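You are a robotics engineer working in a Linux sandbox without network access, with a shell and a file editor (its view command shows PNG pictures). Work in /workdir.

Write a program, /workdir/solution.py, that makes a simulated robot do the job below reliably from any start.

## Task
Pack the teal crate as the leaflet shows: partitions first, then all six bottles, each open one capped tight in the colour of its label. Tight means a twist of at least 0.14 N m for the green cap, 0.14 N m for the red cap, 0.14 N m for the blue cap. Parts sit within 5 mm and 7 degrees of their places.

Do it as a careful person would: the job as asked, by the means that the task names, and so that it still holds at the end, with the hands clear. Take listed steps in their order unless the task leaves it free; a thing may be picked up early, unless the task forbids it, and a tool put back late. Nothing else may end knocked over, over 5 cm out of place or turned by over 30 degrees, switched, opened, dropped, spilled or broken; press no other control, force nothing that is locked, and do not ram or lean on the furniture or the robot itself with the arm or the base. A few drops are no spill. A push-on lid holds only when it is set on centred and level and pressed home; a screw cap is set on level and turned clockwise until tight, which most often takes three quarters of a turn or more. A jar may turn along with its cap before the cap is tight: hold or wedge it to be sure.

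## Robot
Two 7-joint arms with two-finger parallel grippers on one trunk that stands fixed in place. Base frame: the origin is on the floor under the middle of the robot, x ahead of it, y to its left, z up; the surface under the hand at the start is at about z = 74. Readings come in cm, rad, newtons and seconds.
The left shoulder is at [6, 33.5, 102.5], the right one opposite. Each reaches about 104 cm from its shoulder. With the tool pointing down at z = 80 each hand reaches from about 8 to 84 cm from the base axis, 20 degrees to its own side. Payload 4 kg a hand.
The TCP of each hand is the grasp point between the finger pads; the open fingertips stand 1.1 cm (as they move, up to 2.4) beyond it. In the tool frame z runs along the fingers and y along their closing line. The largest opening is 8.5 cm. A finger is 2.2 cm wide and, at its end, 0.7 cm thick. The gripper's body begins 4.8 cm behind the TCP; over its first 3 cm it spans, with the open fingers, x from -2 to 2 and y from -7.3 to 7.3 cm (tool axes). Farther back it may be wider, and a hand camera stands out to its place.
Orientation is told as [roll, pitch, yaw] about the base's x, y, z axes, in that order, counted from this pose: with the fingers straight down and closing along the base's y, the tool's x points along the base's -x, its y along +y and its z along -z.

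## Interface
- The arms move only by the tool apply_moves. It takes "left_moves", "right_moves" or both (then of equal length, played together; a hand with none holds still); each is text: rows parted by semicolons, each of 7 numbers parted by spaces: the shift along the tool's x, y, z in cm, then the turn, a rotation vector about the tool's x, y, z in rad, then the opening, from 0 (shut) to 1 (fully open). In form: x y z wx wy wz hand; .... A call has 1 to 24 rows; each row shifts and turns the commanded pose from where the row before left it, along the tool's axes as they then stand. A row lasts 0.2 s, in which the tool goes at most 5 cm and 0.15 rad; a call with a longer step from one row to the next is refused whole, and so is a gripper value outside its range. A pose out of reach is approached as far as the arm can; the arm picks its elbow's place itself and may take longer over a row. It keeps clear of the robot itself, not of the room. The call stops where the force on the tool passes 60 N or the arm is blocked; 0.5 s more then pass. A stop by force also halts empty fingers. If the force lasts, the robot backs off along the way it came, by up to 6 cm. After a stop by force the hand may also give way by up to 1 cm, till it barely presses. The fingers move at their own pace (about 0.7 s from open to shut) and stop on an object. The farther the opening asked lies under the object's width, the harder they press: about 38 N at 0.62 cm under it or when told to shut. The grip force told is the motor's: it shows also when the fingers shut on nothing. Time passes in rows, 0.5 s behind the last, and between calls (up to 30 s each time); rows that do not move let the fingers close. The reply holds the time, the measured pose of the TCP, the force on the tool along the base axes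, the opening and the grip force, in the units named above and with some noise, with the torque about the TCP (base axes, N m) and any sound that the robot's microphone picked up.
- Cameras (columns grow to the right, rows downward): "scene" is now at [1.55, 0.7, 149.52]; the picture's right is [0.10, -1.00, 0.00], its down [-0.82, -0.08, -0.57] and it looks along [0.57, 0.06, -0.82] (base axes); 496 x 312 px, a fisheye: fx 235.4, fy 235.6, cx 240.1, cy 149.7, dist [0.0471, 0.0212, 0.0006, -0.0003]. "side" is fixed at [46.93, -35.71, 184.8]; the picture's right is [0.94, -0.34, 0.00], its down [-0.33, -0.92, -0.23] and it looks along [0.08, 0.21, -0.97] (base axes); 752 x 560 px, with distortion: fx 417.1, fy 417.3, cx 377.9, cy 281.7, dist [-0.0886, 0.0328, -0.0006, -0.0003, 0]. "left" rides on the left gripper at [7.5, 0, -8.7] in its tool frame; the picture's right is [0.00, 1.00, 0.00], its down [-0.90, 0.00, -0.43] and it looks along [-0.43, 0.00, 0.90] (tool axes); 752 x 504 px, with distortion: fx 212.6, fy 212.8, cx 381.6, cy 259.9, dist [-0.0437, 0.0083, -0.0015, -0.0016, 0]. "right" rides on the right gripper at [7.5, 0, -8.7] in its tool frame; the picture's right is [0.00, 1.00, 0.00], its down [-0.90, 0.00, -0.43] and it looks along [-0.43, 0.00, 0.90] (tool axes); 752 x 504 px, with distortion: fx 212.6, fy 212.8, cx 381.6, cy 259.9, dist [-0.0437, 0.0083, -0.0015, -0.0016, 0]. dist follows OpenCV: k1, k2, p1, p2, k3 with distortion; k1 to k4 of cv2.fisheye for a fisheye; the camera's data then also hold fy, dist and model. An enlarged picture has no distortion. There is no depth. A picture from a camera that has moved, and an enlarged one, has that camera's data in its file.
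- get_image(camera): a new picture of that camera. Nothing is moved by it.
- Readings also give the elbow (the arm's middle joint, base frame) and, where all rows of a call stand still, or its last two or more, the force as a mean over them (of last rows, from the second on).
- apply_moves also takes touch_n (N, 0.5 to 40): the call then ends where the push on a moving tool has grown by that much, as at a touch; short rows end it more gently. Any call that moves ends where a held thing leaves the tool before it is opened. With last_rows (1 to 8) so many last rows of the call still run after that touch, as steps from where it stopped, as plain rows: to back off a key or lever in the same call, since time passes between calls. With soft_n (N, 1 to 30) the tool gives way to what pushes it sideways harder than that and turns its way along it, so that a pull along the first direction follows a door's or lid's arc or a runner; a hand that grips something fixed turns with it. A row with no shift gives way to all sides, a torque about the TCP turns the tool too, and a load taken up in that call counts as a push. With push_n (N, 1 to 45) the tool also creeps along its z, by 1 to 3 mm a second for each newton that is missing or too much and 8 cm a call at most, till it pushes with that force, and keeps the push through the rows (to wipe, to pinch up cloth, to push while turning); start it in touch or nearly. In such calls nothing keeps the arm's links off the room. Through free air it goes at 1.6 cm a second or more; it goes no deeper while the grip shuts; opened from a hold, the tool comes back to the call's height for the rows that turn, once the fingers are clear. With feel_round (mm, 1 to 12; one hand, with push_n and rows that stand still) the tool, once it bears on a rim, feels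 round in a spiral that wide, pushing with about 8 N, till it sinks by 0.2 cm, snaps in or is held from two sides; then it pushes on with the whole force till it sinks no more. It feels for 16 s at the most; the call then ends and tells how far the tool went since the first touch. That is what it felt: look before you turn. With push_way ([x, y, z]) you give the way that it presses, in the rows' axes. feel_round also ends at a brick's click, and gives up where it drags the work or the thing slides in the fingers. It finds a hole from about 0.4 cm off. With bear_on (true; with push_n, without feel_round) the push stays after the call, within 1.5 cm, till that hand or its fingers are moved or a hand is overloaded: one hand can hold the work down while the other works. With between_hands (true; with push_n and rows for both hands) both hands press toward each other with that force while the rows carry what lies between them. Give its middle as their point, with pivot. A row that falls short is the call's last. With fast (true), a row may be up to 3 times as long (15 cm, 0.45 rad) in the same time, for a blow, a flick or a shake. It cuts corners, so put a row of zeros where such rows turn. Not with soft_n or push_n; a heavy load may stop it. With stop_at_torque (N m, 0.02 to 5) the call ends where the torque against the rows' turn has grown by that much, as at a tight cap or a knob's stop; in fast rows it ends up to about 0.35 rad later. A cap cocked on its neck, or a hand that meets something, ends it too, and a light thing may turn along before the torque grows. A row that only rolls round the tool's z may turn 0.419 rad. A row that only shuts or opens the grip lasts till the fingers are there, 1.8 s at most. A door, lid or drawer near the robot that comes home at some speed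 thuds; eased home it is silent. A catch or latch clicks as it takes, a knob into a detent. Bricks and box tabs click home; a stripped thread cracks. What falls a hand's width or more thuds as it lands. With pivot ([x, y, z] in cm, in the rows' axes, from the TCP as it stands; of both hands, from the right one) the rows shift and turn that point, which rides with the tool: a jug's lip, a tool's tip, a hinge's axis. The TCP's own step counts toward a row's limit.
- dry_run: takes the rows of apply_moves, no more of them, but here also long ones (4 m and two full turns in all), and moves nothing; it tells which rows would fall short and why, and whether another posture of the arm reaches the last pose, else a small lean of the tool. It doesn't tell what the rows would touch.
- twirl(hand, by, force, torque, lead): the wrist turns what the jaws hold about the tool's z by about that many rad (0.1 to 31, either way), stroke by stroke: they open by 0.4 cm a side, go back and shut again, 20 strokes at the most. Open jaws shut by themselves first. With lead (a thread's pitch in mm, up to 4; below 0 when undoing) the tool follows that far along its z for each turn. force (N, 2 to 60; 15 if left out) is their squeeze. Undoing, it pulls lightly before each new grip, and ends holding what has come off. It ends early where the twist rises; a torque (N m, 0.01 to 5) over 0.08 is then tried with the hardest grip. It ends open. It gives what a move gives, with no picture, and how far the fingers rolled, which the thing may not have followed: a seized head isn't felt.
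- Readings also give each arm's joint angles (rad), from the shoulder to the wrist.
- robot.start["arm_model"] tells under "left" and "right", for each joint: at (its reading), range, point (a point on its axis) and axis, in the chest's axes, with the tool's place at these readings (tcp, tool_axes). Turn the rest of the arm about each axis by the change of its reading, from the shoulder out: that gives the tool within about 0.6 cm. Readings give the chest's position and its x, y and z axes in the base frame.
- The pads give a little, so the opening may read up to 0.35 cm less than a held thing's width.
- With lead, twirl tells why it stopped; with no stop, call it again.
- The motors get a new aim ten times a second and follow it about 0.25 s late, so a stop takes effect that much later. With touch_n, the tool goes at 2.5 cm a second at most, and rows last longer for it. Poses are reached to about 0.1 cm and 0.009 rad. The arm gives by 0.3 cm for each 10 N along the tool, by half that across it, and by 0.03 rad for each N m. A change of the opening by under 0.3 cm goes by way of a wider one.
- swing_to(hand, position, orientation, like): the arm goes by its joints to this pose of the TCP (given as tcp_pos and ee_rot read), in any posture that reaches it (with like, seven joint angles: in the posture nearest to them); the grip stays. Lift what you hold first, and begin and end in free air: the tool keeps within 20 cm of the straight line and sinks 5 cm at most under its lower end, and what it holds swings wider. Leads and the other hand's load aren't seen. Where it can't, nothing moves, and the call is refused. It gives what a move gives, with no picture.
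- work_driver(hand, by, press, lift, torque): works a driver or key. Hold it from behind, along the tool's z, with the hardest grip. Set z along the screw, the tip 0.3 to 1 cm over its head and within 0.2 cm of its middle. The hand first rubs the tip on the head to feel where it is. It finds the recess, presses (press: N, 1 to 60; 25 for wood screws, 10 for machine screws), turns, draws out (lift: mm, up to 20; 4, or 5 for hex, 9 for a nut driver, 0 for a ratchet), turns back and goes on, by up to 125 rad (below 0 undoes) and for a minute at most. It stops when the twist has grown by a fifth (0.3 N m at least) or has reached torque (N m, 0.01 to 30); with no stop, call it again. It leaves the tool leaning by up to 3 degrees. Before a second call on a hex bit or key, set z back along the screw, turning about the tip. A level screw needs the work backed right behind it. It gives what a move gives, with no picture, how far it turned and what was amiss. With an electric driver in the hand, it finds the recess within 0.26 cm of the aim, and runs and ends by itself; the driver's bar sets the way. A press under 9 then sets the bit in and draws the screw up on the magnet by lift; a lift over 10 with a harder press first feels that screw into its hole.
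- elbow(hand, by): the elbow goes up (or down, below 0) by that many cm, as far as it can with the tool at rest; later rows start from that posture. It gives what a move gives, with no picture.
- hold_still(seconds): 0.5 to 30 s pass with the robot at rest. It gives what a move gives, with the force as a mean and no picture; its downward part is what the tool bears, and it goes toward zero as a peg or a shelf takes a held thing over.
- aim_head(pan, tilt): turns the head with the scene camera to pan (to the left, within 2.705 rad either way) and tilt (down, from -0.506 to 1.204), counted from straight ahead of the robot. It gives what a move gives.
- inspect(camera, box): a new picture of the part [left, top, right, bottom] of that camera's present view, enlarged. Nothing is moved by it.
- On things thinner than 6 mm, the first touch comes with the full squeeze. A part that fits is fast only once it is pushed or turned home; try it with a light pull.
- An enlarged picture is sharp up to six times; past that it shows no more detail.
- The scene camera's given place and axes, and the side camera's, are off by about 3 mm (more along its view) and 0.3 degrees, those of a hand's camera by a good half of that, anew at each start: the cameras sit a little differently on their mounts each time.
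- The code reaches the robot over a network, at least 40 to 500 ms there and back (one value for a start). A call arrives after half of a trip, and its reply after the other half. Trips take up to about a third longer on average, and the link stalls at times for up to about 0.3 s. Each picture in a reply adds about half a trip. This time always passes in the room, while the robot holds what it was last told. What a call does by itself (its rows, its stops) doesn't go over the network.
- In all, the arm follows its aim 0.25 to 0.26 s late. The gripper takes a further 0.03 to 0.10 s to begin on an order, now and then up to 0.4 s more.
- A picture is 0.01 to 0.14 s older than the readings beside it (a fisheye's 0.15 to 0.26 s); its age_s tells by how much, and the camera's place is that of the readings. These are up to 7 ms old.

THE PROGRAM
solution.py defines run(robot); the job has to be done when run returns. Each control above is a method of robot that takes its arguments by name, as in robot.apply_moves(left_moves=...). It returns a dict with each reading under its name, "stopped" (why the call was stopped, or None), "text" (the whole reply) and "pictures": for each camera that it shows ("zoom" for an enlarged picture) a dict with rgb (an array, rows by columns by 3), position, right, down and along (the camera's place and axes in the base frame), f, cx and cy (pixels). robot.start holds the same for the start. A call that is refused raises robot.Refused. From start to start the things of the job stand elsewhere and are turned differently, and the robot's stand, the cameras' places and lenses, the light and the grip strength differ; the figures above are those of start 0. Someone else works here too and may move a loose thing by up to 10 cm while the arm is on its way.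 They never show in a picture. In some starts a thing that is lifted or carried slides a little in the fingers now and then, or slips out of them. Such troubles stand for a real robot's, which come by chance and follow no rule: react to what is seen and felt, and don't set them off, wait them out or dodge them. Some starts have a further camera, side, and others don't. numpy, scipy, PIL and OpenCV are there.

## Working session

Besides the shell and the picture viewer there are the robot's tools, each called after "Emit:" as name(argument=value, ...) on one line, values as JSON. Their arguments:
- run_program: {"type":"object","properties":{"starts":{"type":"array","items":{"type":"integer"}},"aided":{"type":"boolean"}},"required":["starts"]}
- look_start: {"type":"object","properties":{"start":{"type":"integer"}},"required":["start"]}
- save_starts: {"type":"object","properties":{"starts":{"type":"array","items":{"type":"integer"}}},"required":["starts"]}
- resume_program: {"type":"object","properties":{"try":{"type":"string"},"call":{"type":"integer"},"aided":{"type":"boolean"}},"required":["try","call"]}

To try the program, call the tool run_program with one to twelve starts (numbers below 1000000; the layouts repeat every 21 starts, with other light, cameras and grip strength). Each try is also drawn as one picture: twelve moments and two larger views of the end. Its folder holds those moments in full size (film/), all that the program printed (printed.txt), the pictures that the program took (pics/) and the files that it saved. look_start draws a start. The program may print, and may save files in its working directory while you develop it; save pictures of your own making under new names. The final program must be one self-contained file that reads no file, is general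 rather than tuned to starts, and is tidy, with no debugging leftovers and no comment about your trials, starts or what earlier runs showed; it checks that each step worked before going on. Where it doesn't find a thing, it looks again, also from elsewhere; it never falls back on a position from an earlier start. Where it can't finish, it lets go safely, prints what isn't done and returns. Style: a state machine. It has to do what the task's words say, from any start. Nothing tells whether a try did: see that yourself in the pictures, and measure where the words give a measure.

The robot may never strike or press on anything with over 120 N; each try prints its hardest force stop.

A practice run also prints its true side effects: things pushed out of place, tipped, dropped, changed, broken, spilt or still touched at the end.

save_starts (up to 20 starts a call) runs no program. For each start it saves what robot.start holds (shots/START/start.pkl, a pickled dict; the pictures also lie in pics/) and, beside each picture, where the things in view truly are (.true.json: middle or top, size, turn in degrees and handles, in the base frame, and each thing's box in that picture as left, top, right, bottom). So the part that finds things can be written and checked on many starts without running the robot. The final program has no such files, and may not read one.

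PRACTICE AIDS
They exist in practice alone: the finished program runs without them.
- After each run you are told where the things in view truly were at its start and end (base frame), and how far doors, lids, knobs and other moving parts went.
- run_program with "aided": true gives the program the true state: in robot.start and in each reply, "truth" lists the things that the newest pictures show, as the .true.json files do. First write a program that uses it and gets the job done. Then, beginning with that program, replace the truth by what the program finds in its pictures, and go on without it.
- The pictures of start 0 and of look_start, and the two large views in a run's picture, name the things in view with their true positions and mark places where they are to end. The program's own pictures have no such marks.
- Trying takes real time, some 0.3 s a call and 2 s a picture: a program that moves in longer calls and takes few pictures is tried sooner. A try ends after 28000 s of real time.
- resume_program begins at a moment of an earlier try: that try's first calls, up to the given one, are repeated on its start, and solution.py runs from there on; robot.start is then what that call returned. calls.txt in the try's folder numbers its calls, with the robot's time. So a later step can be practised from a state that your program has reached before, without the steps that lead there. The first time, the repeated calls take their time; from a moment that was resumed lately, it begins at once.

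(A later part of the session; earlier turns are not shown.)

```bash
cd /workdir; ls; cp -r src src_v9; cat build.sh; wc -l src/*; cat src/1_model.py src/2_arm.py
```

```text
build.sh
dev
pics
runs
shots
solution.py
src
src_aided_v1
src_v2
src_v3
src_v4
src_v5
src_v6
src_v7
src_v8
start0
tmp
truth.py
#!/bin/sh
# ./build.sh [dev files...]
cd /workdir && cat src/1_model.py src/2_arm.py src/3_sight.py src/3b_eyes.py src/4_plan.py src/4b_rescue.py src/5_job.py "$@" > solution.py && python -c "import ast;ast.parse(open('solution.py').read())" && wc -l solution.py
   371 src/1_model.py
   248 src/2_arm.py
   321 src/3_sight.py
   230 src/3b_eyes.py
   310 src/4_plan.py
   214 src/4b_rescue.py
   579 src/5_job.py
  2273 total
"""Packs the teal sauce crate as its leaflet shows: partitions, capped bottles, open bottles, caps.

Lengths are in cm, angles in rad. A pose is (x, y, z, roll, pitch, yaw) in the base frame; a frame is its
4 x 4 matrix. A thing's frame lies in the middle of its foot. A hand's frame lies in its TCP, with x pointing
away from its camera, y along the closing line and z up towards the wrist.
"""
import contextlib
import itertools
from dataclasses import dataclass, replace

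import cv2
import numpy as np
from scipy import ndimage
from scipy.sparse.csgraph import dijkstra
from scipy.spatial.transform import Rotation

TABLE = 74.0
CLEAR = TABLE + 16.2            # whatever is above this passes over every bottle, also those in the crate
ALOFT = TABLE + 24.0            # a hand that swings at this height stays above every bottle
OVERHEAD = TABLE + 37.0         # and at this height so does whatever it holds
CRATE_FLOOR, CRATE_RIM = 0.5, 6.8
PITCH = 5.4                     # from one cell of the crate to the next
PLATE_HEIGHT, PLATE_THICKNESS = 6.0, 0.3
HOLDER_TOP, GROOVE_FLOOR, GROOVES = 2.0, 0.6, (-3.8, 0.0, 3.8)
CAP_RADIUS, CAP_HEIGHT = 1.6, 1.6
CAP_LOOSE, CAP_HOME = 13.0, 12.7        # height of a cap's foot on its bottle, set on and screwed down
FULL_OPENING = 8.5
TURN = 2 * np.pi

# Name, colour of the contents, colour of label and cap, cell (column, row), whether it comes capped.
BOTTLES = (
    ("ketchup", "dark red", "white", (-1, 1), True),
    ("fish sauce", "brown", "yellow", (0, 1), True),
    ("chilli sauce", "orange", "black", (1, 1), True),
    ("vinegar", "cream", "green", (-1, -1), False),
    ("soy sauce", "black", "red", (0, -1), False),
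    ("cooking oil", "gold", "blue", (1, -1), False),
)


# ---------------------------------------------------------------------------------------------- geometry

def frame(pose):
    pose = np.asarray(pose, float)
    flat = pose.reshape(-1, 6)
    result = np.tile(np.eye(4), (len(flat), 1, 1))
    result[:, :3, :3] = Rotation.from_euler("xyz", flat[:, 3:]).as_matrix()
    result[:, :3, 3] = flat[:, :3]
    return result.reshape(pose.shape[:-1] + (4, 4))


def at(x=0.0, y=0.0, z=0.0, roll=0.0, pitch=0.0, yaw=0.0):
    """Frames from pose parts, which may be arrays."""
    return frame(np.stack(np.broadcast_arrays(x, y, z, roll, pitch, yaw), -1))


def pose_of(frames):
    angles = Rotation.from_matrix(frames[..., :3, :3].reshape(-1, 3, 3)).as_euler("xyz")
    return np.concatenate([frames[..., :3, 3], angles.reshape(frames.shape[:-2] + (3,))], -1)


def carried(frames, points):
    """Points given in the frames' axes, in the axes that the frames are given in."""
    return points @ np.swapaxes(frames[..., :3, :3], -1, -2) + frames[..., None, :3, 3]


def lifted(poses, rise):
    result = np.array(poses, float)
    result[..., 2] += rise
    return result


def nudged(frames, changes, pivots=None):
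    """The frames after changes that are given in the pivots' axes, or else in level axes at the frames."""
    if pivots is None:
        pivots = at(*np.moveaxis(frames[..., :3, 3], -1, 0), yaw=np.arctan2(-frames[..., 0, 1], frames[..., 1, 1]))
    return pivots @ frame(changes) @ np.linalg.inv(pivots) @ frames


def levelled(place):
    """The frame tipped about its origin until the axis that is nearest to upright is so."""
    axis = place[:3, abs(place[2, :3]).argmax()]
    result = place.copy()
    result[:3, :3] = Rotation.align_vectors([(0, 0, np.sign(axis[2]))], [axis])[0].as_matrix() @ place[:3, :3]
    return result


def wrapped(angle):
    return (angle + np.pi) % TURN - np.pi


def norm(vectors):
    return np.linalg.norm(vectors, axis=-1)


def distance(before, after):
    """How far a thing has moved, with a turn counted at 8 cm from its middle."""
    return norm(after[..., :3, 3] - before[..., :3, 3]) + 8 * norm(after[..., :3, 0] - before[..., :3, 0])


def ring(radius, z, count=12):
    angles = np.arange(count) * TURN / count
    return np.stack([radius * np.cos(angles), radius * np.sin(angles), np.full(count, z)], 1)


def grid(*axes):
    return np.array(list(itertools.product(*axes)), float)


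def outline(half_x, half_y, z, spacing=0.7):
    xs, ys = (np.linspace(-half, half, int(2 * half / spacing) + 2) for half in (half_x, half_y))
    return np.vstack([grid(xs, (-half_y, half_y), [z]), grid((-half_x, half_x), ys, [z])])


def fingertips(opening):
    """How far the fingertips stand beyond the TCP; the fingers swing on an arc."""
    return np.sqrt(5.75 ** 2 - (opening / 2 - 0.57) ** 2) - 3.3


def hand_boxes(opening):
    """The half of a hand with y > 0 as boxes, each with its span in x, y and z."""
    pad, tip = opening / 2, -fingertips(opening)
    return np.array([
        [(-1.1, 1.1), (pad, pad + 0.75), (tip, tip + 0.6)],
        [(-1.1, 1.1), (pad, pad + 1.3), (tip + 0.6, tip + 3.75)],
        [(-2.0, 2.0), (pad, min(pad + 3.5, 7.3)), (tip + 3.7, 4.8)],
        [(-2.2, 2.2), (0.0, 6.3 + pad / 4), (4.8, 7.8)],
        [(-4.4, 5.7), (0.0, 4.6), (7.8, 35.0)],
        [(-9.7, -3.7), (0.0, 2.2), (8.3, 11.7)],
        [(-7.5, 0.0), (0.0, 4.6), (15.0, 18.5)],
    ])


def hand_skin(opening, spacing=1.0):
    """Points along the edges of a hand's boxes."""
    points = []
    for box in hand_boxes(opening):
        for axis, (low, high) in enumerate(box):
            spans = list(box)
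            spans[axis] = np.linspace(low, high, int((high - low) / spacing) + 2)
            points.append(grid(*spans))
    points = np.vstack(points)
    return np.vstack([points, points * (1, -1, 1)])


def clearance(poses, opening, obstacles):
    """The gap between a hand at each of the poses and the nearest obstacle point or the table."""
    frames, boxes = frame(poses), hand_boxes(opening)
    corners = hand_skin(opening, spacing=100)
    gaps = carried(frames, corners)[..., 2].min(-1) - TABLE + 0.5
    for index, inverse in enumerate(np.linalg.inv(frames)):
        local = carried(inverse, obstacles)
        local = local[(norm(local[:, :2]) < 12) & (local[:, 2] > -4.5)]
        if len(local):
            local[:, 1] = abs(local[:, 1])
            outside = abs(local[:, None] - boxes.mean(2)) - np.ptp(boxes, axis=2) / 2
            gap = norm(np.maximum(outside, 0)) + np.minimum(outside.max(2), 0)
            gaps[index] = min(gaps[index], gap.min())
    return gaps


# ------------------------------------------------------------------------------------------------ things

BOARD = at(y=6.7, z=13.25, roll=1.103)      # the middle of the leaflet, which leans back from its front edge


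@dataclass
class Piece:
    """A convex piece of a thing, of one colour."""
    colour: str
    corners: np.ndarray
    spots: np.ndarray           # points that show its colour
    facing: np.ndarray = None   # the way each spot faces, if another piece may hide it


def block(colour, half_x, half_y, low, high, spacing=3.0):
    spots = [outline(half_x - 0.1, half_y - 0.1, z, spacing) for z in (low, high)]
    return Piece(colour, grid((-half_x, half_x), (-half_y, half_y), (low, high)), np.vstack(spots))


def turned(colour, *profile):
    """A round piece from the radii and heights of its profile."""
    radii, heights = np.transpose(profile)
    slope = (radii[0] - radii[-1]) / np.ptp(heights)
    spots = [ring(np.interp(z, heights, radii) - 0.04, z, 11) for z in heights[0] + np.ptp(heights) * np.array([0.2, 0.7])]
    return Piece(colour, np.vstack([ring(*point, 48) for point in profile]), np.vstack(spots),
                 np.tile(ring(1, slope, 11), (2, 1)))


def cap_piece(colour, foot):
    corners = [ring(radius, foot + z, 48) for radius, z in ((1.58, 0.05), (1.58, 1.43), (1.48, 1.58))]
    return Piece(colour, np.vstack(corners), np.vstack([ring(1.3, foot + z, 7) for z in (0.2, 1.5)]))


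@dataclass(eq=False)
class Thing:
    name: str
    kind: str                   # leaflet, crate, holder, plate, bottle or cap
    colour: str                 # of a bottle: that of its label
    contents: str = ""
    length: float = 0.0
    capped: bool = False
    seat: np.ndarray = None     # its place in the crate's frame
    bottle: "Thing" = None      # the bottle that a cap belongs on
    frame: np.ndarray = None    # where it was last seen
    traces: tuple = ()          # where on the table it was, each time it was lost from sight
    base: "Thing" = None        # the crate or holder that it stands in
    tight: bool = False
    failures: int = 0

    @property
    def position(self):
        return self.frame[:3, 3]

    @property
    def packed(self):
        return self.base is not None and self.base.kind == "crate"

    @property
    def round(self):
        return self.kind in ("bottle", "cap")

    @property
    def fallen(self):
        """Whether it is a part that neither stands on the table nor is in the holder or in its place."""
        stands = self.round and self.frame[2, 2] > 0.999 and abs(self.position[2] - TABLE) < 0.1
        return self.seat is not None and self.base is None and not stands

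    @property
    def middle(self):
        return self.frame @ at(z=self.height / 2)

    @property
    def height(self):
        return {"plate": PLATE_HEIGHT, "cap": CAP_HEIGHT, "bottle": CAP_HOME + CAP_HEIGHT}[self.kind]

    @property
    def width(self):
        """What the gripper reads when it holds the thing."""
        if self.kind == "plate":
            return PLATE_THICKNESS
        return 2.5 if self.kind == "bottle" and not self.capped else 3.15

    @property
    def ends(self):
        """The two ends of its foot, in its own frame."""
        return grid((-self.length / 2, self.length / 2), [0], [0])

    def is_over(self, crate):
        """Whether its middle lies in or above the crate."""
        return (abs(np.linalg.solve(crate.frame, self.middle)[:2, 3]) < (1.5 * PITCH, PITCH)).all()

    def lose(self):
        if self.frame is not None:
            self.traces += (self.middle[:2, 3],)
        self.frame, self.base, self.tight = None, None, False

    def rest(self):
        """Takes it to touch the table, or to stand or lie level on that or the holder, if it very nearly does."""
        axis, rise = (2, self.height / 2) if self.round else (1, PLATE_THICKNESS / 2)
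        level = TABLE + rise + HOLDER_TOP * (self.middle[2, 3] - rise > TABLE + HOLDER_TOP / 2)
        if abs(self.frame[2, axis]) > 0.997 and abs(self.middle[2, 3] - level) < 0.35:
            middle = at(*self.middle[:3, 3]) if self.frame[2, 2] > 0.9 else levelled(self.middle)
            middle[2, 3] = level
            self.frame = middle @ at(z=-self.height / 2)
        elif self.skin()[:, 2].min() < TABLE + 0.4:
            self.frame = at(z=TABLE - self.skin()[:, 2].min()) @ self.frame

    def pieces(self):
        """What a camera sees of the thing."""
        if self.kind == "leaflet":
            return [Piece("paper", carried(BOARD, outline(21.0, 14.85, 0, 100)), carried(BOARD, outline(20.4, 14.3, 0, 3)))]
        if self.kind == "crate":
            return [block("teal", 8.18, 5.44, 0.0, 6.7), block("teal", 9.46, 3.56, 6.18, 6.58),
                    block("teal", 8.16, 5.68, 6.13, 6.66), block("teal", 8.16, 5.68, 0.25, 0.8)]
        if self.kind == "holder":
            return [Piece("wood", grid((-8.47, 8.47), (-5.47, 5.47), (0.0, 1.98)),
                          grid(np.linspace(-8.1, 8.1, 10), (-5.1, -2.7, -1.1, 1.1, 2.7, 5.1), [2.0]))]
        if self.kind == "plate" and self.base:
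            return [block("tan", self.length / 2 - 0.02, PLATE_THICKNESS / 2, 5.84, 5.84, spacing=0.4)]
        if self.kind == "plate":
            half = self.length / 2 - 0.02
            return [Piece("card", grid((-half, half), (-0.15, 0.15), (0.05, 5.9)),
                          grid(np.linspace(0.4 - half, half - 0.4, 10), [0], (0.45, 2.1, 3.9, 5.5)))]
        if self.kind == "cap":
            return [cap_piece(self.colour, 0.0)]
        return [turned(self.contents, (2.15, 0.5), (2.25, 4.15)), turned(self.colour, (2.32, 4.15), (2.32, 7.92)),
                turned(self.contents, (2.28, 7.92), (2.02, 9.0), (1.58, 10.35))
                ] + [cap_piece(self.colour, CAP_HOME)] * self.capped

    def solids(self):
        """The corners of convex solids that make up what the thing hides."""
        if self.kind == "crate":
            ends = grid((-8.1, -2.7, 2.7, 8.1), (-5.5, 0, 5.5), [0])[[0, 1, 2, 5, 8, 11, 10, 9, 6, 3, 0]]
            solids = [np.vstack([wall, lifted(wall, CRATE_RIM)]) for wall in zip(ends, ends[1:])]
            solids += [grid((8.1 * side, 9.5 * side), (-3.6, 3.6), [6.5]) for side in (1, -1)]
        elif self.kind == "plate":
            solids = [grid((-self.length / 2, self.length / 2), (-0.15, 0.15), (0, PLATE_HEIGHT))]
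        else:
            solids = [piece.corners for piece in self.pieces()]
        return [carried(self.frame, corners) for corners in solids]

    def surroundings(self, margin):
        """The corners of a box round the thing."""
        corners = np.vstack([piece.corners for piece in self.pieces()])
        low, high = corners.min(0) - margin, corners.max(0) + margin
        heights = (-margin, high[2]) if self.fallen else (0, high[2] - margin)
        return carried(self.frame, grid((low[0], high[0]), (low[1], high[1]), heights))

    def halo(self):
        """Points just outside its first piece."""
        if self.kind == "plate":
            return carried(at(z=PLATE_HEIGHT / 2, roll=np.pi / 2), outline(self.length / 2 + 0.7, 3.7, 0, 2.0))
        return ring(2.2, 0.8) if self.kind == "cap" else ring(3.0, 2.0)

    def plain_patch(self):
        """Points that look all alike if the thing is the right way up: a cap's top, or across from the slots.

        Those of a partition come as a row of upright strokes for each slot.
        """
        if self.kind == "cap":
            return np.vstack([ring(radius, CAP_HEIGHT, 16) for radius in np.arange(0.6, 1.45, 0.08)])
        slots, heights = ((-PITCH / 2, PITCH / 2), (0.8, 2.4)) if self.length > 2 * PITCH else ([0], (3.6, 5.2))
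        strokes = grid(np.linspace(-0.7, 0.7, 21), [0], np.linspace(*heights, 7)).reshape(21, 7, 3)
        return np.array([strokes + (x, 0, 0) for x in slots])

    def skin(self):
        """Points on the thing that a hand has to stay clear of."""
        if self.kind == "leaflet":
            points = [carried(BOARD, grid(np.linspace(-22, 22, 25), np.linspace(-15, 15.5, 18), [0.7]))]
        elif self.kind == "crate":
            points = [outline(8.25, 5.7, z) for z in (CRATE_RIM, 3.8, 1.0)] + [
                outline(7.95, 5.25, CRATE_RIM), grid((-9.5, 9.5), np.linspace(-3.6, 3.6, 9), [6.2]),
                grid((-3.2, -2.2, 2.2, 3.2), (-4.65, 4.65), [6.1]), grid((-7.35, 7.35), (-0.5, 0.5), [6.1])]
        elif self.kind == "holder":
            points = [grid(np.linspace(-8.5, 8.5, 18), np.linspace(-5.5, 5.5, 12), [2.0]), outline(8.5, 5.5, 0.6)]
        elif self.kind == "plate":
            heights = (PLATE_HEIGHT, 4.5) if self.base else np.linspace(0, PLATE_HEIGHT, 7)
            points = [outline(self.length / 2, PLATE_THICKNESS / 2, z, 0.5) for z in heights]
        elif self.kind == "cap":
            points = [ring(radius, z) for radius, z in ((0.7, 1.6), (1.6, 1.6), (1.6, 0.8), (1.6, 0.0))]
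        else:
            neck = ((0.7, 14.3), (1.6, 14.3), (1.6, 12.7)) if self.capped else ((1.3, 14.0), (1.5, 12.4))
            body = ((1.4, 11.0), (1.8, 10.0), (2.1, 9.0), (2.3, 7.8), (2.3, 5.2), (2.3, 2.6), (2.2, 0.2))
            points = [ring(radius, z) for radius, z in neck + body]
        return carried(self.frame, np.vstack(points))


def skins(things, *but):
    """The points that a hand has to stay clear of, from all things whose place is known but the given ones."""
    return np.vstack([np.zeros((1, 3))] + [thing.skin() for thing in things
                                           if thing.frame is not None and thing not in but])


def parts_list():
    """The partitions, bottles and caps, in the leaflet's order."""
    plates = [Thing("long partition", "plate", "tan", length=15.6, seat=at(z=CRATE_FLOOR))] + [
        Thing(f"{which} short partition", "plate", "tan", length=10.2,
              seat=at(x=side * PITCH / 2, z=CRATE_FLOOR, yaw=np.pi / 2))
        for which, side in (("first", -1), ("second", 1))]
    bottles = [Thing(f"{name} bottle", "bottle", label, contents, capped=capped,
                     seat=at(column * PITCH, row * PITCH / 2, CRATE_FLOOR))
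               for name, contents, label, (column, row), capped in BOTTLES]
    caps = [Thing(f"{bottle.colour} cap", "cap", bottle.colour, bottle=bottle, seat=bottle.seat @ at(z=CAP_HOME))
            for bottle in bottles if not bottle.capped]
    return plates + bottles + caps


class Trouble(Exception):
    """A step did not work out."""


# -------------------------------------------------------------------------------------------------- arms

class Arm:
    """One arm: its readings, its moves, and a model of its joints to rehearse moves with."""

    TO_TOOL = np.array([-1.0, 1.0, -1.0])       # from the hand's axes to those of the rows
    UPRIGHT = np.array([0.0, 0.5, 0.0, 1.3, 0.0, np.pi - 1.8, 0.0])
    WRIST = 30.95                               # from the TCP to the wrist

    def __init__(self, robot, name, readings):
        self.robot, self.name, self.readings = robot, name, readings
        self.side = 1 if name == "left" else -1
        model = readings["arm_model"][name]
        chest = np.eye(4)
        chest[:3, :3], chest[:3, 3] = np.transpose(readings["chest axes"]), readings["chest position"]
        self.zero, self.limits = np.array(model["at"]), np.array(model["range"])
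        self.points = carried(chest, np.array(model["point"]))
        self.axes = np.array(model["axis"]) @ chest[:3, :3].T
        self.axes /= norm(self.axes)[:, None]
        self.end = np.eye(4)
        self.end[:3, :3], self.end[:3, 3] = np.transpose(model["tool_axes"]) * self.TO_TOOL, model["tcp"]
        self.end = chest @ self.end
        self.shoulder = self.points[1]
        self.aim = self.unwound(self.reading("tcp_pos", "ee_rot"), self.joints)
        self.opening = FULL_OPENING
        self.load = self.hold = None            # the thing in the hand, and the hand's frame in that thing's frame
        self.grasp = None                       # how it was taken, and the way to put it down
        self.rest = self.unwound([40.0, 44.0 * self.side, TABLE + 36, 0.0, -0.4, -1.0 * self.side])
        self.rest_joints = self.posture(self.rest)

    # Readings

    def reading(self, *names):
        return np.hstack([self.readings[f"{self.name}_{name}"] for name in names])

    @property
    def joints(self):
        return self.reading("joint angles")

    @property
    def width(self):
        return self.reading("grip_width")[0]

    @property
    def pose(self):
        return self.near_aim(self.reading("tcp_pos", "ee_rot"))

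    @property
    def downwards(self):
        """The way down, in the axes of the rows."""
        return (-frame(self.aim)[2, :3] * self.TO_TOOL).tolist()

    @property
    def holding(self):
        """Whether the fingers stand as far apart as the load is wide."""
        return bool(self.load) and abs(self.width - self.grasp.width) < (0.17 if self.grasp.width < 1 else 0.35)

    def near_aim(self, poses):
        """The same poses with their yaw within half a turn of the present aim."""
        return np.concatenate([poses[..., :5], self.aim[5] + wrapped(poses[..., 5:] - self.aim[5])], -1)

    def unwound(self, poses, joints=None):
        """The same poses with the yaw that keeps the last joint within its range, or that goes with its angle."""
        poses = np.array(poses, float)
        out = poses[..., :3] - self.shoulder
        middle = np.arctan2(out[..., 1], out[..., 0]) + np.pi - (0 if joints is None else self.side * joints[6])
        poses[..., 5] = middle + wrapped(poses[..., 5] - middle)
        return poses

    # Model

    def chain(self, joints):
        """For each set of joint angles: the hand's frame, and a point on each joint's axis and its direction."""
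        total = np.tile(np.eye(4), (len(joints), 1, 1))
        points, axes = np.empty((2, len(joints), 7, 3))
        for index, (point, axis) in enumerate(zip(self.points, self.axes)):
            points[:, index], axes[:, index] = total[:, :3, :3] @ point + total[:, :3, 3], total[:, :3, :3] @ axis
            step = np.tile(np.eye(4), (len(joints), 1, 1))
            step[:, :3, :3] = Rotation.from_rotvec(np.outer(joints[:, index] - self.zero[index], axis)).as_matrix()
            step[:, :3, 3] = point - step[:, :3, :3] @ point
            total = total @ step
        return total @ self.end, points, axes

    def links(self, joints):
        """Points along the arm from its shoulder to its gripper, for each set of joint angles."""
        points = self.chain(joints.reshape(-1, 7))[1][:, (1, 3, 5, 6)]
        points = [points[:, :-1] + share * np.diff(points, axis=1) for share in np.linspace(0, 1, 6)]
        return np.concatenate(points, 1).reshape(joints.shape[:-1] + (-1, 3))

    def follow(self, joints, goals):
        """One step of least joint motion towards the goal frames, and how far off they were."""
        hand, points, axes = self.chain(joints)
        jacobian = np.concatenate([np.cross(axes, hand[:, None, :3, 3] - points) / 100, axes], 2)
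        turn = Rotation.from_matrix(goals[:, :3, :3] @ np.swapaxes(hand[:, :3, :3], 1, 2)).as_rotvec()
        error = np.hstack([(goals[:, :3, 3] - hand[:, :3, 3]) / 100, turn])
        weights = np.linalg.solve(np.swapaxes(jacobian, 1, 2) @ jacobian + 3e-5 * np.eye(6), error[..., None])
        return joints + np.clip((jacobian @ weights)[..., 0], -0.5, 0.5), 100 * norm(error)

    def rehearse(self, routes, joints=None):
        """Plays routes of poses through, from the given joint angles or else from an elbow-up posture.

        Returns the joint angles at each pose and each route's strain, infinite where the arm cannot follow.
        """
        count = len(routes)
        from_upright = joints is None
        joints = np.tile(self.UPRIGHT if from_upright else joints, (count, 1))
        last = self.unwound(pose_of(self.chain(joints[:1])[0]), joints[0])
        postures, room = [], np.full((count, 7), np.inf)
        for goal in np.swapaxes(routes, 0, 1):
            way = goal - last
            steps = int(max(norm(way[:, :3]).max() / 7, abs(way[:, 3:]).max() / 0.35)) + 1
            for share in np.append(np.arange(1, steps + 1) / steps, [1, 1]):
                goals = frame(last + share * way)
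                joints, miss = self.follow(self.follow(joints, goals)[0], goals)
                if postures or (not from_upright and share > 0.3) or share == 1:
                    room = np.minimum(room, np.minimum(joints - self.limits[:, 0], self.limits[:, 1] - joints))
            room[miss > 0.1] = 0
            postures.append(joints)
            last = goal
        strain = 12 * (np.maximum(0.5 - room, 0) ** 2).sum(1)
        return np.stack(postures, 1), np.where(room.min(1) > 0.13, strain, np.inf)

    def posture(self, pose):
        """Joint angles for the pose, with the elbow up."""
        postures, strain = self.rehearse(pose[None, None])
        if np.isinf(strain[0]):
            raise Trouble(f"the {self.name} hand does not reach {pose[:3].round()}")
        return postures[0, 0]

    def aloft(self, poses, rise=0.0):
        """The poses at a height from which the arm may swing, and higher by at least the given rise."""
        return self.eased(lifted(poses, np.maximum(ALOFT - poses[..., 2], rise)))

    def overhead(self, pose):
        """The pose at a height from which the arm may swing with a load."""
        return self.eased(lifted(pose, max(OVERHEAD - pose[2], 0)))

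    def eased(self, poses, reach=70.5):
        """The poses, tipped outwards about the TCP as far as it takes to bring the wrist within reach."""
        frames = frame(poses)
        out = frames[..., :3, 3] - self.shoulder
        axis = np.cross(out, (0, 0, 1))
        axis /= norm(axis)[..., None]
        for _ in range(40):
            too_far = norm(out + self.WRIST * frames[..., :3, 2]) > reach
            if not too_far.any():
                break
            tip = Rotation.from_rotvec((0.02 * too_far[..., None] * axis).reshape(-1, 3)).as_matrix()
            frames[..., :3, :3] = tip.reshape(frames.shape[:-2] + (3, 3)) @ frames[..., :3, :3]
        result = pose_of(frames)
        result[..., 5] = poses[..., 5] + wrapped(result[..., 5] - poses[..., 5])
        return result

    # Moves

    def call(self, control, **arguments):
        reply = getattr(self.robot, control)(**arguments)
        self.readings.update(reply)
        if self.load:
            self.load.frame = frame(self.pose) @ np.linalg.inv(self.hold)
        return reply

    def move(self, *poses, pace=2.5, spin=0.13, opening=None, **options):
        """Goes through the poses by so many cm and rad a row (pace may be one for each). Tells why it stopped."""
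        path = [self.aim]
        for pose, step in zip(poses, np.broadcast_to(pace, len(poses))):
            way = pose - path[-1]
            count = int(max(norm(way[:3]) / step, norm(way[3:]) / spin)) + 1
            path += list(path[-1] + np.outer(np.arange(1, count + 1) / count, way))
        if opening is not None:
            self.opening = opening
        frames = frame(path)
        steps = np.linalg.inv(frames[:-1]) @ frames[1:]
        rows = np.column_stack([steps[:, :3, 3] * self.TO_TOOL,
                                Rotation.from_matrix(steps[:, :3, :3]).as_rotvec() * self.TO_TOOL,
                                np.full(len(steps), self.opening / FULL_OPENING)])
        for first in range(0, len(rows), 24):
            text = ";".join(" ".join(f"{value:.5f}" for value in row) for row in rows[first:first + 24])
            stopped = self.call("apply_moves", **{f"{self.name}_moves": text}, **options)["stopped"]
            self.aim = path[min(first + 24, len(rows))]
            if stopped:
                self.resync(path[first:first + 25])
                return stopped
        if "push_n" in options or norm((self.pose - self.aim)[:3]) > 0.6:
            self.aim = self.pose
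        return None

    def resync(self, path):
        """Takes the measured pose, which lies somewhere on the path, as the aim."""
        self.aim = min(path, key=lambda pose: abs(wrapped(pose[5] - self.pose[5])))
        self.aim = self.pose

    def go(self, *poses, **options):
        """A move through free air that has to arrive."""
        stopped = self.move(*poses, **options)
        if stopped or norm((self.pose - poses[-1])[:3]) > 1.0:
            raise Trouble(f"the {self.name} hand did not get through: {stopped or 'out of reach'}")

    def settle(self, pose, tolerance=0.05):
        """Goes to the pose and takes out what error is left."""
        self.go(pose, pace=1.0)
        for _ in range(3):
            self.wait()
            error = pose - self.pose
            if norm(error[:3]) + 5 * norm(error[3:]) < 2 * tolerance:
                break
            self.move(self.aim + 0.8 * error)
            self.aim = np.array(pose)

    def take(self, thing, grasp):
        """Shuts the fingers on the thing."""
        self.grip(0)
        self.load, self.grasp, self.hold = thing, grasp, grasp.hold
        if not self.holding:
            raise Trouble(f"the fingers of the {self.name} hand shut to {self.width} cm")

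    def grip(self, opening):
        return self.move(self.aim, opening=opening)

    def wait(self, seconds=0.5):
        self.call("hold_still", seconds=seconds)

    def halfway(self, joints):
        """The posture halfway to the given one, raised so that the hand does not sag."""
        postures = np.linspace(self.joints, joints, 3)
        hands, points, axes = self.chain(postures)
        sag = max(hands[::2, 2, 3].mean() - hands[1, 2, 3], 0)
        rises = np.cross(axes[1], hands[1, :3, 3] - points[1])[:, 2]
        return np.clip(postures[1] + sag * rises / (rises @ rises), *(self.limits + (0.1, -0.1)).T)

    def swing(self, pose, joints):
        """Goes by the joints to the pose, into the posture next to the given one; in stages if that is refused."""
        for _ in range(6):
            joints = self.follow(joints[None], frame(pose)[None])[0][0]
        try:
            self.call("swing_to", hand=self.name, position=pose[:3].tolist(),
                      orientation=wrapped(pose[3:]).tolist(), like=joints.tolist())
        except self.robot.Refused as refusal:
            if abs(joints - self.joints).max() < 0.5:
                raise Trouble(f"the {self.name} arm cannot swing there: {refusal}")
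            stage = self.halfway(joints)
            self.swing(pose_of(self.chain(stage[None])[0][0]), stage)
            self.swing(pose, joints)
        self.aim = self.unwound(pose, self.joints)
        if norm((self.pose - self.aim)[:3]) > 1.0:
            self.aim = self.unwound(self.pose, self.joints)
            raise Trouble(f"the {self.name} arm did not end its swing")
```

```bash
cd /workdir; cat src/3_sight.py
```

```text
# ------------------------------------------------------------------------------------------------- sight

# Hue and its tolerance in degrees, then the ranges of saturation and brightness, with the table as white.
COLOURS = {
    "teal": (176, 17, (0.25, 2), (0.1, 2)),
    "green": (129, 20, (0.25, 2), (0.2, 2)),
    "blue": (220, 20, (0.25, 2), (0.2, 2)),
    "red": (0, 10, (0.4, 2), (0.35, 2)),
    "yellow": (51, 12, (0.4, 2), (0.5, 2)),
    "white": (0, 180, (-1, 0.16), (0.6, 3)),
    "paper": (0, 180, (-1, 0.14), (1.15, 3)),
    "black": (0, 180, (-1, 0.14), (-1, 0.48)),
    "dark red": (2, 9, (0.27, 0.65), (0.35, 1.1)),
    "brown": (19, 10, (0.17, 0.48), (0.3, 0.8)),
    "orange": (16, 7, (0.35, 2), (0.55, 2)),
    "cream": (52, 25, (0.07, 0.22), (0.6, 1.5)),
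    "gold": (44, 8, (0.3, 0.75), (0.55, 2)),
    "wood": (32, 10, (0.2, 0.55), (0.15, 1.5)),
    "tan": (34, 11, (0.12, 0.27), (0.55, 1.5)),
    "card": (38, 17, (0.1, 0.28), (0.4, 1.5)),
}


def shades(rgb):
    """Colours as two parts of chroma and a brightness."""
    red, green, blue = np.moveaxis(rgb, -1, 0)
    return red - (green + blue) / 2, 0.866 * (green - blue), np.maximum(np.maximum(red, green), blue)


def likeness(rgb, colour):
    """From 0 to 1: how well the colours match the named one."""
    def within(value, span, soft):
        return np.clip(np.minimum(value - span[0], span[1] - value) / soft + 0.7, 0, 1)

    hue, tolerance, saturation, brightness = COLOURS[colour]
    reddish, yellowish, bright = shades(rgb)
    off_hue = abs(wrapped(np.arctan2(yellowish, reddish) - np.radians(hue)))
    return (within(np.degrees(off_hue), (-180, tolerance + 2), 8) * within(bright, brightness, 0.15)
            * within(np.hypot(reddish, yellowish) / (bright + 0.1), saturation, 0.06))


def camera_frame(data):
    result = np.eye(4)
    result[:3] = np.column_stack([data["right"], data["down"], data["along"], data["position"]])
    return result


class Picture:
    """An enlarged picture with its camera, and maps of what the robot and other things hide in it."""

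    def __init__(self, data, camera, robot_solids):
        self.camera, self.focal, self.middle = camera, data["f"], np.array([data["cx"], data["cy"]])
        self.rgb = np.float32(data["rgb"])
        self.size = np.array(self.rgb.shape[1::-1])
        self.blind = self.painted(robot_solids, lambda corners: 1.0) > 0
        self.hide_behind([], [])
        self.maps = {}

    def project(self, points):
        local = (points - self.camera[:3, 3]) @ self.camera[:3, :3]
        return local[..., :2] / np.maximum(local[..., 2:], 1) * self.focal + self.middle

    def nearness(self, points):
        return 1 / (1 + norm(points[..., :2] - self.camera[:2, 3]))

    def painted(self, solids, value):
        """A map of the highest value of the convex solids that cover each pixel."""
        image = np.zeros(self.rgb.shape[:2], np.float32)
        for corners in sorted(solids, key=value):
            if ((corners - self.camera[:3, 3]) @ self.camera[:3, 2]).min() > 0.3:
                hull = cv2.convexHull(np.int32(np.clip(self.project(corners), -3e4, 3e4)))
                cv2.fillConvexPoly(image, hull, value(corners))
        return cv2.dilate(image, np.ones((7, 7)))

    def hide_behind(self, solids, lookalikes):
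        """Seen from above, a solid hides what lies lower than its top and beyond its near side.

        Where a look-alike shows, nothing can be told.
        """
        self.unclear = self.blind | (self.painted(lookalikes, lambda corners: 1.0) > 0)
        self.tops = self.painted(solids, lambda corners: corners[:, 2].max())
        self.fronts = self.painted(solids, lambda corners: self.nearness(
            np.clip(self.camera[:3, 3], corners.min(0), corners.max(0))))

    def read(self, image, points):
        """The image's values where the points show, and whether they do show."""
        pixels = np.rint(self.project(points)).astype(int)
        inside = np.clip(pixels, 3, self.size - 4)
        place = inside[..., 1], inside[..., 0]
        hidden = (self.tops[place] > points[..., 2] + 0.45) & (self.fronts[place] > self.nearness(points))
        return image[place], (inside == pixels).all(-1) & ~hidden & ~self.unclear[place]

    def table_colour(self):
        """The colour of the bare table, or None if too little of it shows."""
        colours, shown = self.read(self.rgb, grid(np.arange(42, 86, 0.7), np.arange(-54, 48, 0.7), [TABLE]))
        bright = colours.mean(1)
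        grey = shown & (np.ptp(colours, axis=1) < 0.22 * bright) & (bright > 70)
        if grey.sum() < 25:
            return None
        return np.median(colours[grey & (bright >= np.percentile(bright[grey], 40))], 0)

    def colour_map(self, colour):
        if colour not in self.maps:
            self.maps[colour] = cv2.blur(likeness(self.rgb, colour), (3, 3))
        return self.maps[colour]

    def contour(self, pieces, place):
        """Points on the outlines that show of the pieces, the way out in the picture, and the colours either side."""
        pieces = sorted(pieces, key=lambda piece: norm(carried(place, piece.corners).mean(0) - self.camera[:3, 3]))
        polygons = []
        for piece in pieces:
            pixels = self.project(carried(place, piece.corners))
            order = cv2.convexHull(np.float32(pixels), returnPoints=False)[:, 0]
            sides = np.roll(pixels[order], -1, 0) - pixels[order]
            outwards = sides[:, ::-1] * (1, -1) / (norm(sides)[:, None] + 1e-9)
            polygons.append((piece.corners[order], norm(sides), outwards, (outwards * pixels[order]).sum(1)))
        found, names = [], np.array([piece.colour for piece in pieces])
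        plain = len(set(names)) == 1
        for index, (corners, lengths, outwards, _) in enumerate(polygons):
            counts = np.clip(lengths // 4, 8 if len(lengths) == 4 else 1, 40).astype(int)
            side = np.repeat(np.arange(len(counts)), counts)
            share = np.concatenate([(np.arange(count) + 0.5) / count for count in counts])[:, None]
            points = corners[side] * (1 - share) + np.roll(corners, -1, 0)[side] * share
            shown = self.read(self.blind, carried(place, points))[1]
            beside = self.project(carried(place, points)) + 0.5 * outwards[side]
            within = np.array([(beside @ normals.T < limits).all(1) for _, _, normals, limits in polygons])
            within[index] = False
            shown &= ~within[:None if plain else index].any(0)
            colours = np.where(within.any(0), names[within.argmax(0)], "")
            colours = np.column_stack([np.full(len(side), names[index]), colours])
            found.append((points[shown], outwards[side][shown], colours[shown]))
        return [np.concatenate(part) for part in zip(*found)]

    def edges(self, pixels, outwards, colours, reach):
        """Along a line across each outline point: how far out each step in colour lies, and how well it fits."""
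        offsets = np.arange(-reach - 5.0, reach + 6)
        lines = pixels[:, None] + offsets[:, None] * outwards[:, None]
        rgb = np.mean([cv2.remap(self.rgb, np.float32(lines + shift * outwards[:, None, ::-1] * (1, -1)), None,
                                 cv2.INTER_LINEAR, borderMode=cv2.BORDER_REPLICATE) for shift in (-1.5, 0, 1.5)], 0)
        reddish, yellowish, bright = shades(rgb)
        slopes = ndimage.gaussian_filter1d([reddish, yellowish, 0.7 * rgb.mean(2)], 1.0, axis=2, order=1)
        step = np.linalg.norm(slopes, axis=0)
        before, after = np.roll(step, 1, 1), np.roll(step, -1, 1)
        peak = (step > before) & (step >= after) & (abs(offsets) <= reach)
        like = np.zeros_like(step)
        for sign, names in zip((1, -1), colours.T):
            for colour in set(names) - {""}:
                like[names == colour] += sign * likeness(rgb[names == colour], colour)
        like = ndimage.uniform_filter1d(like, 3, axis=1)
        leaves = np.clip(np.roll(like, 3, 1) - np.roll(like, -3, 1), 0, 1)
        contrast = (step / (bright + 0.2)) ** 2
        return (offsets + peak * (after - before) / (2 * (2 * step - before - after) + 1e-9),
                peak * contrast / (contrast + 0.02 ** 2) * (0.3 + 0.7 * leaves))


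def colour_scores(pieces, frames, pictures):
    """From 0 to 1 for each frame: how well the pictures show the pieces' colours there. What is hidden counts 0.25."""
    scores, weights = [], []
    for piece in pieces:
        points = carried(frames, piece.spots)
        matches, count, faced = np.zeros((3,) + points.shape[:2])
        for picture in pictures:
            like, shown = picture.read(picture.colour_map(piece.colour), points)
            facing = True
            if piece.facing is not None:
                ray = picture.camera[:3, 3] - points
                square = (piece.facing @ np.swapaxes(frames[:, :3, :3], 1, 2) * ray).sum(2) / norm(ray)
                facing = np.clip(2.5 * square - 0.25, 0, 1)
            matches, count, faced = matches + like * shown * facing, count + shown * facing, np.maximum(faced, facing)
        scores.append((((matches + 0.0075) / (count + 0.03) * faced).sum(1) + 0.125) / (faced.sum(1) + 0.5))
        weights.append(np.clip(faced.mean(1), 0.01, 0.35))
    return np.exp(np.average(np.log(scores), 0, np.array(weights)))


@dataclass
class Fit:
    change: np.ndarray
    error: np.ndarray           # of each part of the change
    quality: float              # from 0 to 1: how much of the outline lies on fitting edges
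    points: int


def align(pieces, pictures, place, spread):
    """Lays the pieces' outlines on the pictures' edges.

    place(change, picture) gives the pieces' frame after a change, whose parts may be off by the given spread.
    """
    spread = np.array(spread, float)
    free = np.diag(spread)[spread > 0]
    amounts, fit = np.zeros(len(free)), Fit(0 * spread, spread, 0.0, 0)
    for share in (1.0, 0.15):
        lines = []
        for picture in pictures:
            now = place(amounts @ free, picture)
            points, outwards, colours = picture.contour(pieces, now)
            if len(points):
                pixels = picture.project(carried(now, points))
                moved = [picture.project(carried(place(amounts @ free + step / 100, picture), points)) for step in free]
                lines.append((picture, pixels, outwards, colours, 100 * ((moved - pixels) * outwards).sum(2).T))
        if not lines:
            break
        slopes = np.vstack([line[-1] for line in lines])
        reach = int(np.clip(2 * share * norm(slopes).max(), 4, 70))
        offsets, strength = map(np.vstack, zip(*[line[0].edges(*line[1:4], reach) for line in lines]))
        width = max(reach / 12, 1.0)
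        step = best_guess(slopes, strength, width) if share == 1 else 0 * amounts
        for sigma in np.geomspace(width + 1, 1.0, 6):
            match = strength * np.exp(-0.5 * ((offsets - (slopes @ step)[:, None]) / sigma) ** 2)
            weights = match / (match.sum(1, keepdims=True) + 0.3) / 4
            certainty = (slopes.T * weights.sum(1)) @ slopes + np.eye(len(free))
            step = np.linalg.solve(certainty, slopes.T @ (weights * offsets).sum(1) - amounts)
        amounts = amounts + step
        fit = Fit(amounts @ free, np.sqrt(np.diag(np.linalg.inv(certainty))) @ free,
                  match.max(1).sum() / (len(slopes) + 8), len(slopes))
    return fit


def best_guess(slopes, strength, width):
    """Out of many changes, the one that brings most outline points onto edges."""
    table = ndimage.gaussian_filter1d(ndimage.maximum_filter1d(strength, int(2 * width) | 1, axis=1), width, axis=1)
    guesses = np.random.default_rng(0).normal(size=(1500, slopes.shape[1])) * np.linspace(0, 1.2, 1500)[:, None] ** 0.5
    columns = np.clip(np.rint(slopes @ guesses.T).astype(int) + table.shape[1] // 2, 0, table.shape[1] - 1)
    return guesses[(np.take_along_axis(table, columns, 1).sum(0) - 0.3 * norm(guesses) ** 2).argmax()]


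@dataclass
class Sighting:
    frame: np.ndarray
    colour: float               # from 0 to 1: how well the colours fit
    fit: Fit

    @property
    def score(self):
        return self.colour * self.fit.quality


def surest(sightings):
    return max(sightings, key=lambda sighting: sighting.score)


def sight(pieces, pictures, start, spread, pivot=None):
    """Where the pieces fit the pictures best, within the given spread of the frame."""
    fit = align(pieces, pictures, lambda change, _: nudged(start, change, pivot), spread)
    found = nudged(start, fit.change, pivot)
    return Sighting(found, colour_scores(pieces, found[None], pictures)[0], fit)


def seek(pieces, pictures, frames, spread):
    """Picks the most likely of many frames by colour, and the best of those by the outline."""
    noise = np.random.default_rng(0).normal(size=(80, 6)) * spread
    scores, sightings = colour_scores(pieces, frames, pictures), []
    enough = 0.7 * scores.max()
    while len(sightings) < 4 and scores.max() >= enough:
        start = frames[scores.argmax()]
        scores[distance(frames, start) < 6 * max(spread)] = -1
        for share in (1.0, 0.5):
            near = nudged(start, share * noise)
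            start = near[colour_scores(pieces, near, pictures).argmax()]
        sightings.append(sight(pieces, pictures, start, spread))
    return surest(sightings + [sight(pieces, pictures, surest(sightings).frame, 2.5 * np.array(spread))])


def seek_tumbled(thing, pictures, points):
    """Like seek, for a thing that lies any way round: where it was last seen, or at one of the points."""
    random, pieces = np.random.default_rng(0), thing.pieces()
    corners = np.vstack([piece.corners for piece in pieces])[::5 if thing.round else 1]
    around = [Piece(pieces[0].colour, None, thing.halo())]
    middle, unit = at(z=thing.height / 2), np.array([1, 1, 1, 0.25, 0.25, 0.25])

    def on_table(frames):
        frames[:, 2, 3] += np.maximum(TABLE - carried(frames, corners)[..., 2].min(1), 0)
        return frames

    def rate(frames):
        return colour_scores(pieces, frames, pictures) * (1 - 0.8 * colour_scores(around, frames, pictures))

    glow = colour_scores([Piece(pieces[0].colour, None, np.zeros((1, 3)))], at(*points.T), pictures)
    frames = at(*np.repeat(points[np.argsort(-glow - 0.1 * random.random(len(glow)))[:400]], 40, 0).T)
    frames[:, :3, :3] = Rotation.random(len(frames), random).as_matrix()
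    frames = on_table(frames @ at(*-pieces[0].corners.mean(0)))
    scores, starts, sightings = rate(frames), [] if thing.frame is None else [thing.frame], []
    for _ in range(14):
        start = frames[scores.argmax()]
        scores[distance(frames, start) < 8] = -1
        for share in np.geomspace(1.3, 0.2, 9):
            changes = np.vstack([np.zeros(6), share * unit * random.normal(size=(150, 6))])
            near = on_table(nudged(start, changes, start @ middle))
            start = near[rate(near).argmax()]
        starts += [start, levelled(start @ middle) @ np.linalg.inv(middle)]
    for start in starts:
        start = sight(pieces, pictures, start, 0.5 * unit, start @ middle).frame
        seen = sight(pieces, pictures, start, 0.2 * unit, start @ middle)
        seen.colour *= norm(points - (seen.frame @ middle)[:3, 3]).min() < 3
        sightings.append(seen)
    return surest(sightings)


def unevenness(pictures, points):
    """How much the brightness varies among the points."""
    spreads = []
    for picture in pictures:
        colours, shown = picture.read(picture.rgb, points)
        if shown.mean() > 0.5:
            bright = colours[shown].mean(1)
            spreads.append(bright.std() / bright.mean())
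    return np.median(spreads) if spreads else 0.0


def slottedness(pictures, plate, place):
    """How clearly slots show where the partition has none if it lies as the frame says."""
    total = 0.0
    for picture in pictures:
        ray = picture.camera[:3, 3] - place[:3, 3]
        for strokes in plate.plain_patch():
            colours, shown = picture.read(picture.rgb, carried(place, strokes))
            if shown.mean() > 0.7:
                row = colours.mean(1)
                trend = np.linspace(row[:4].mean(0), row[-4:].mean(0), len(row))
                total += min(norm(row - trend).std() / row.mean(), 0.2) * abs(ray @ place[:3, 1]) / norm(ray)
    return total
```

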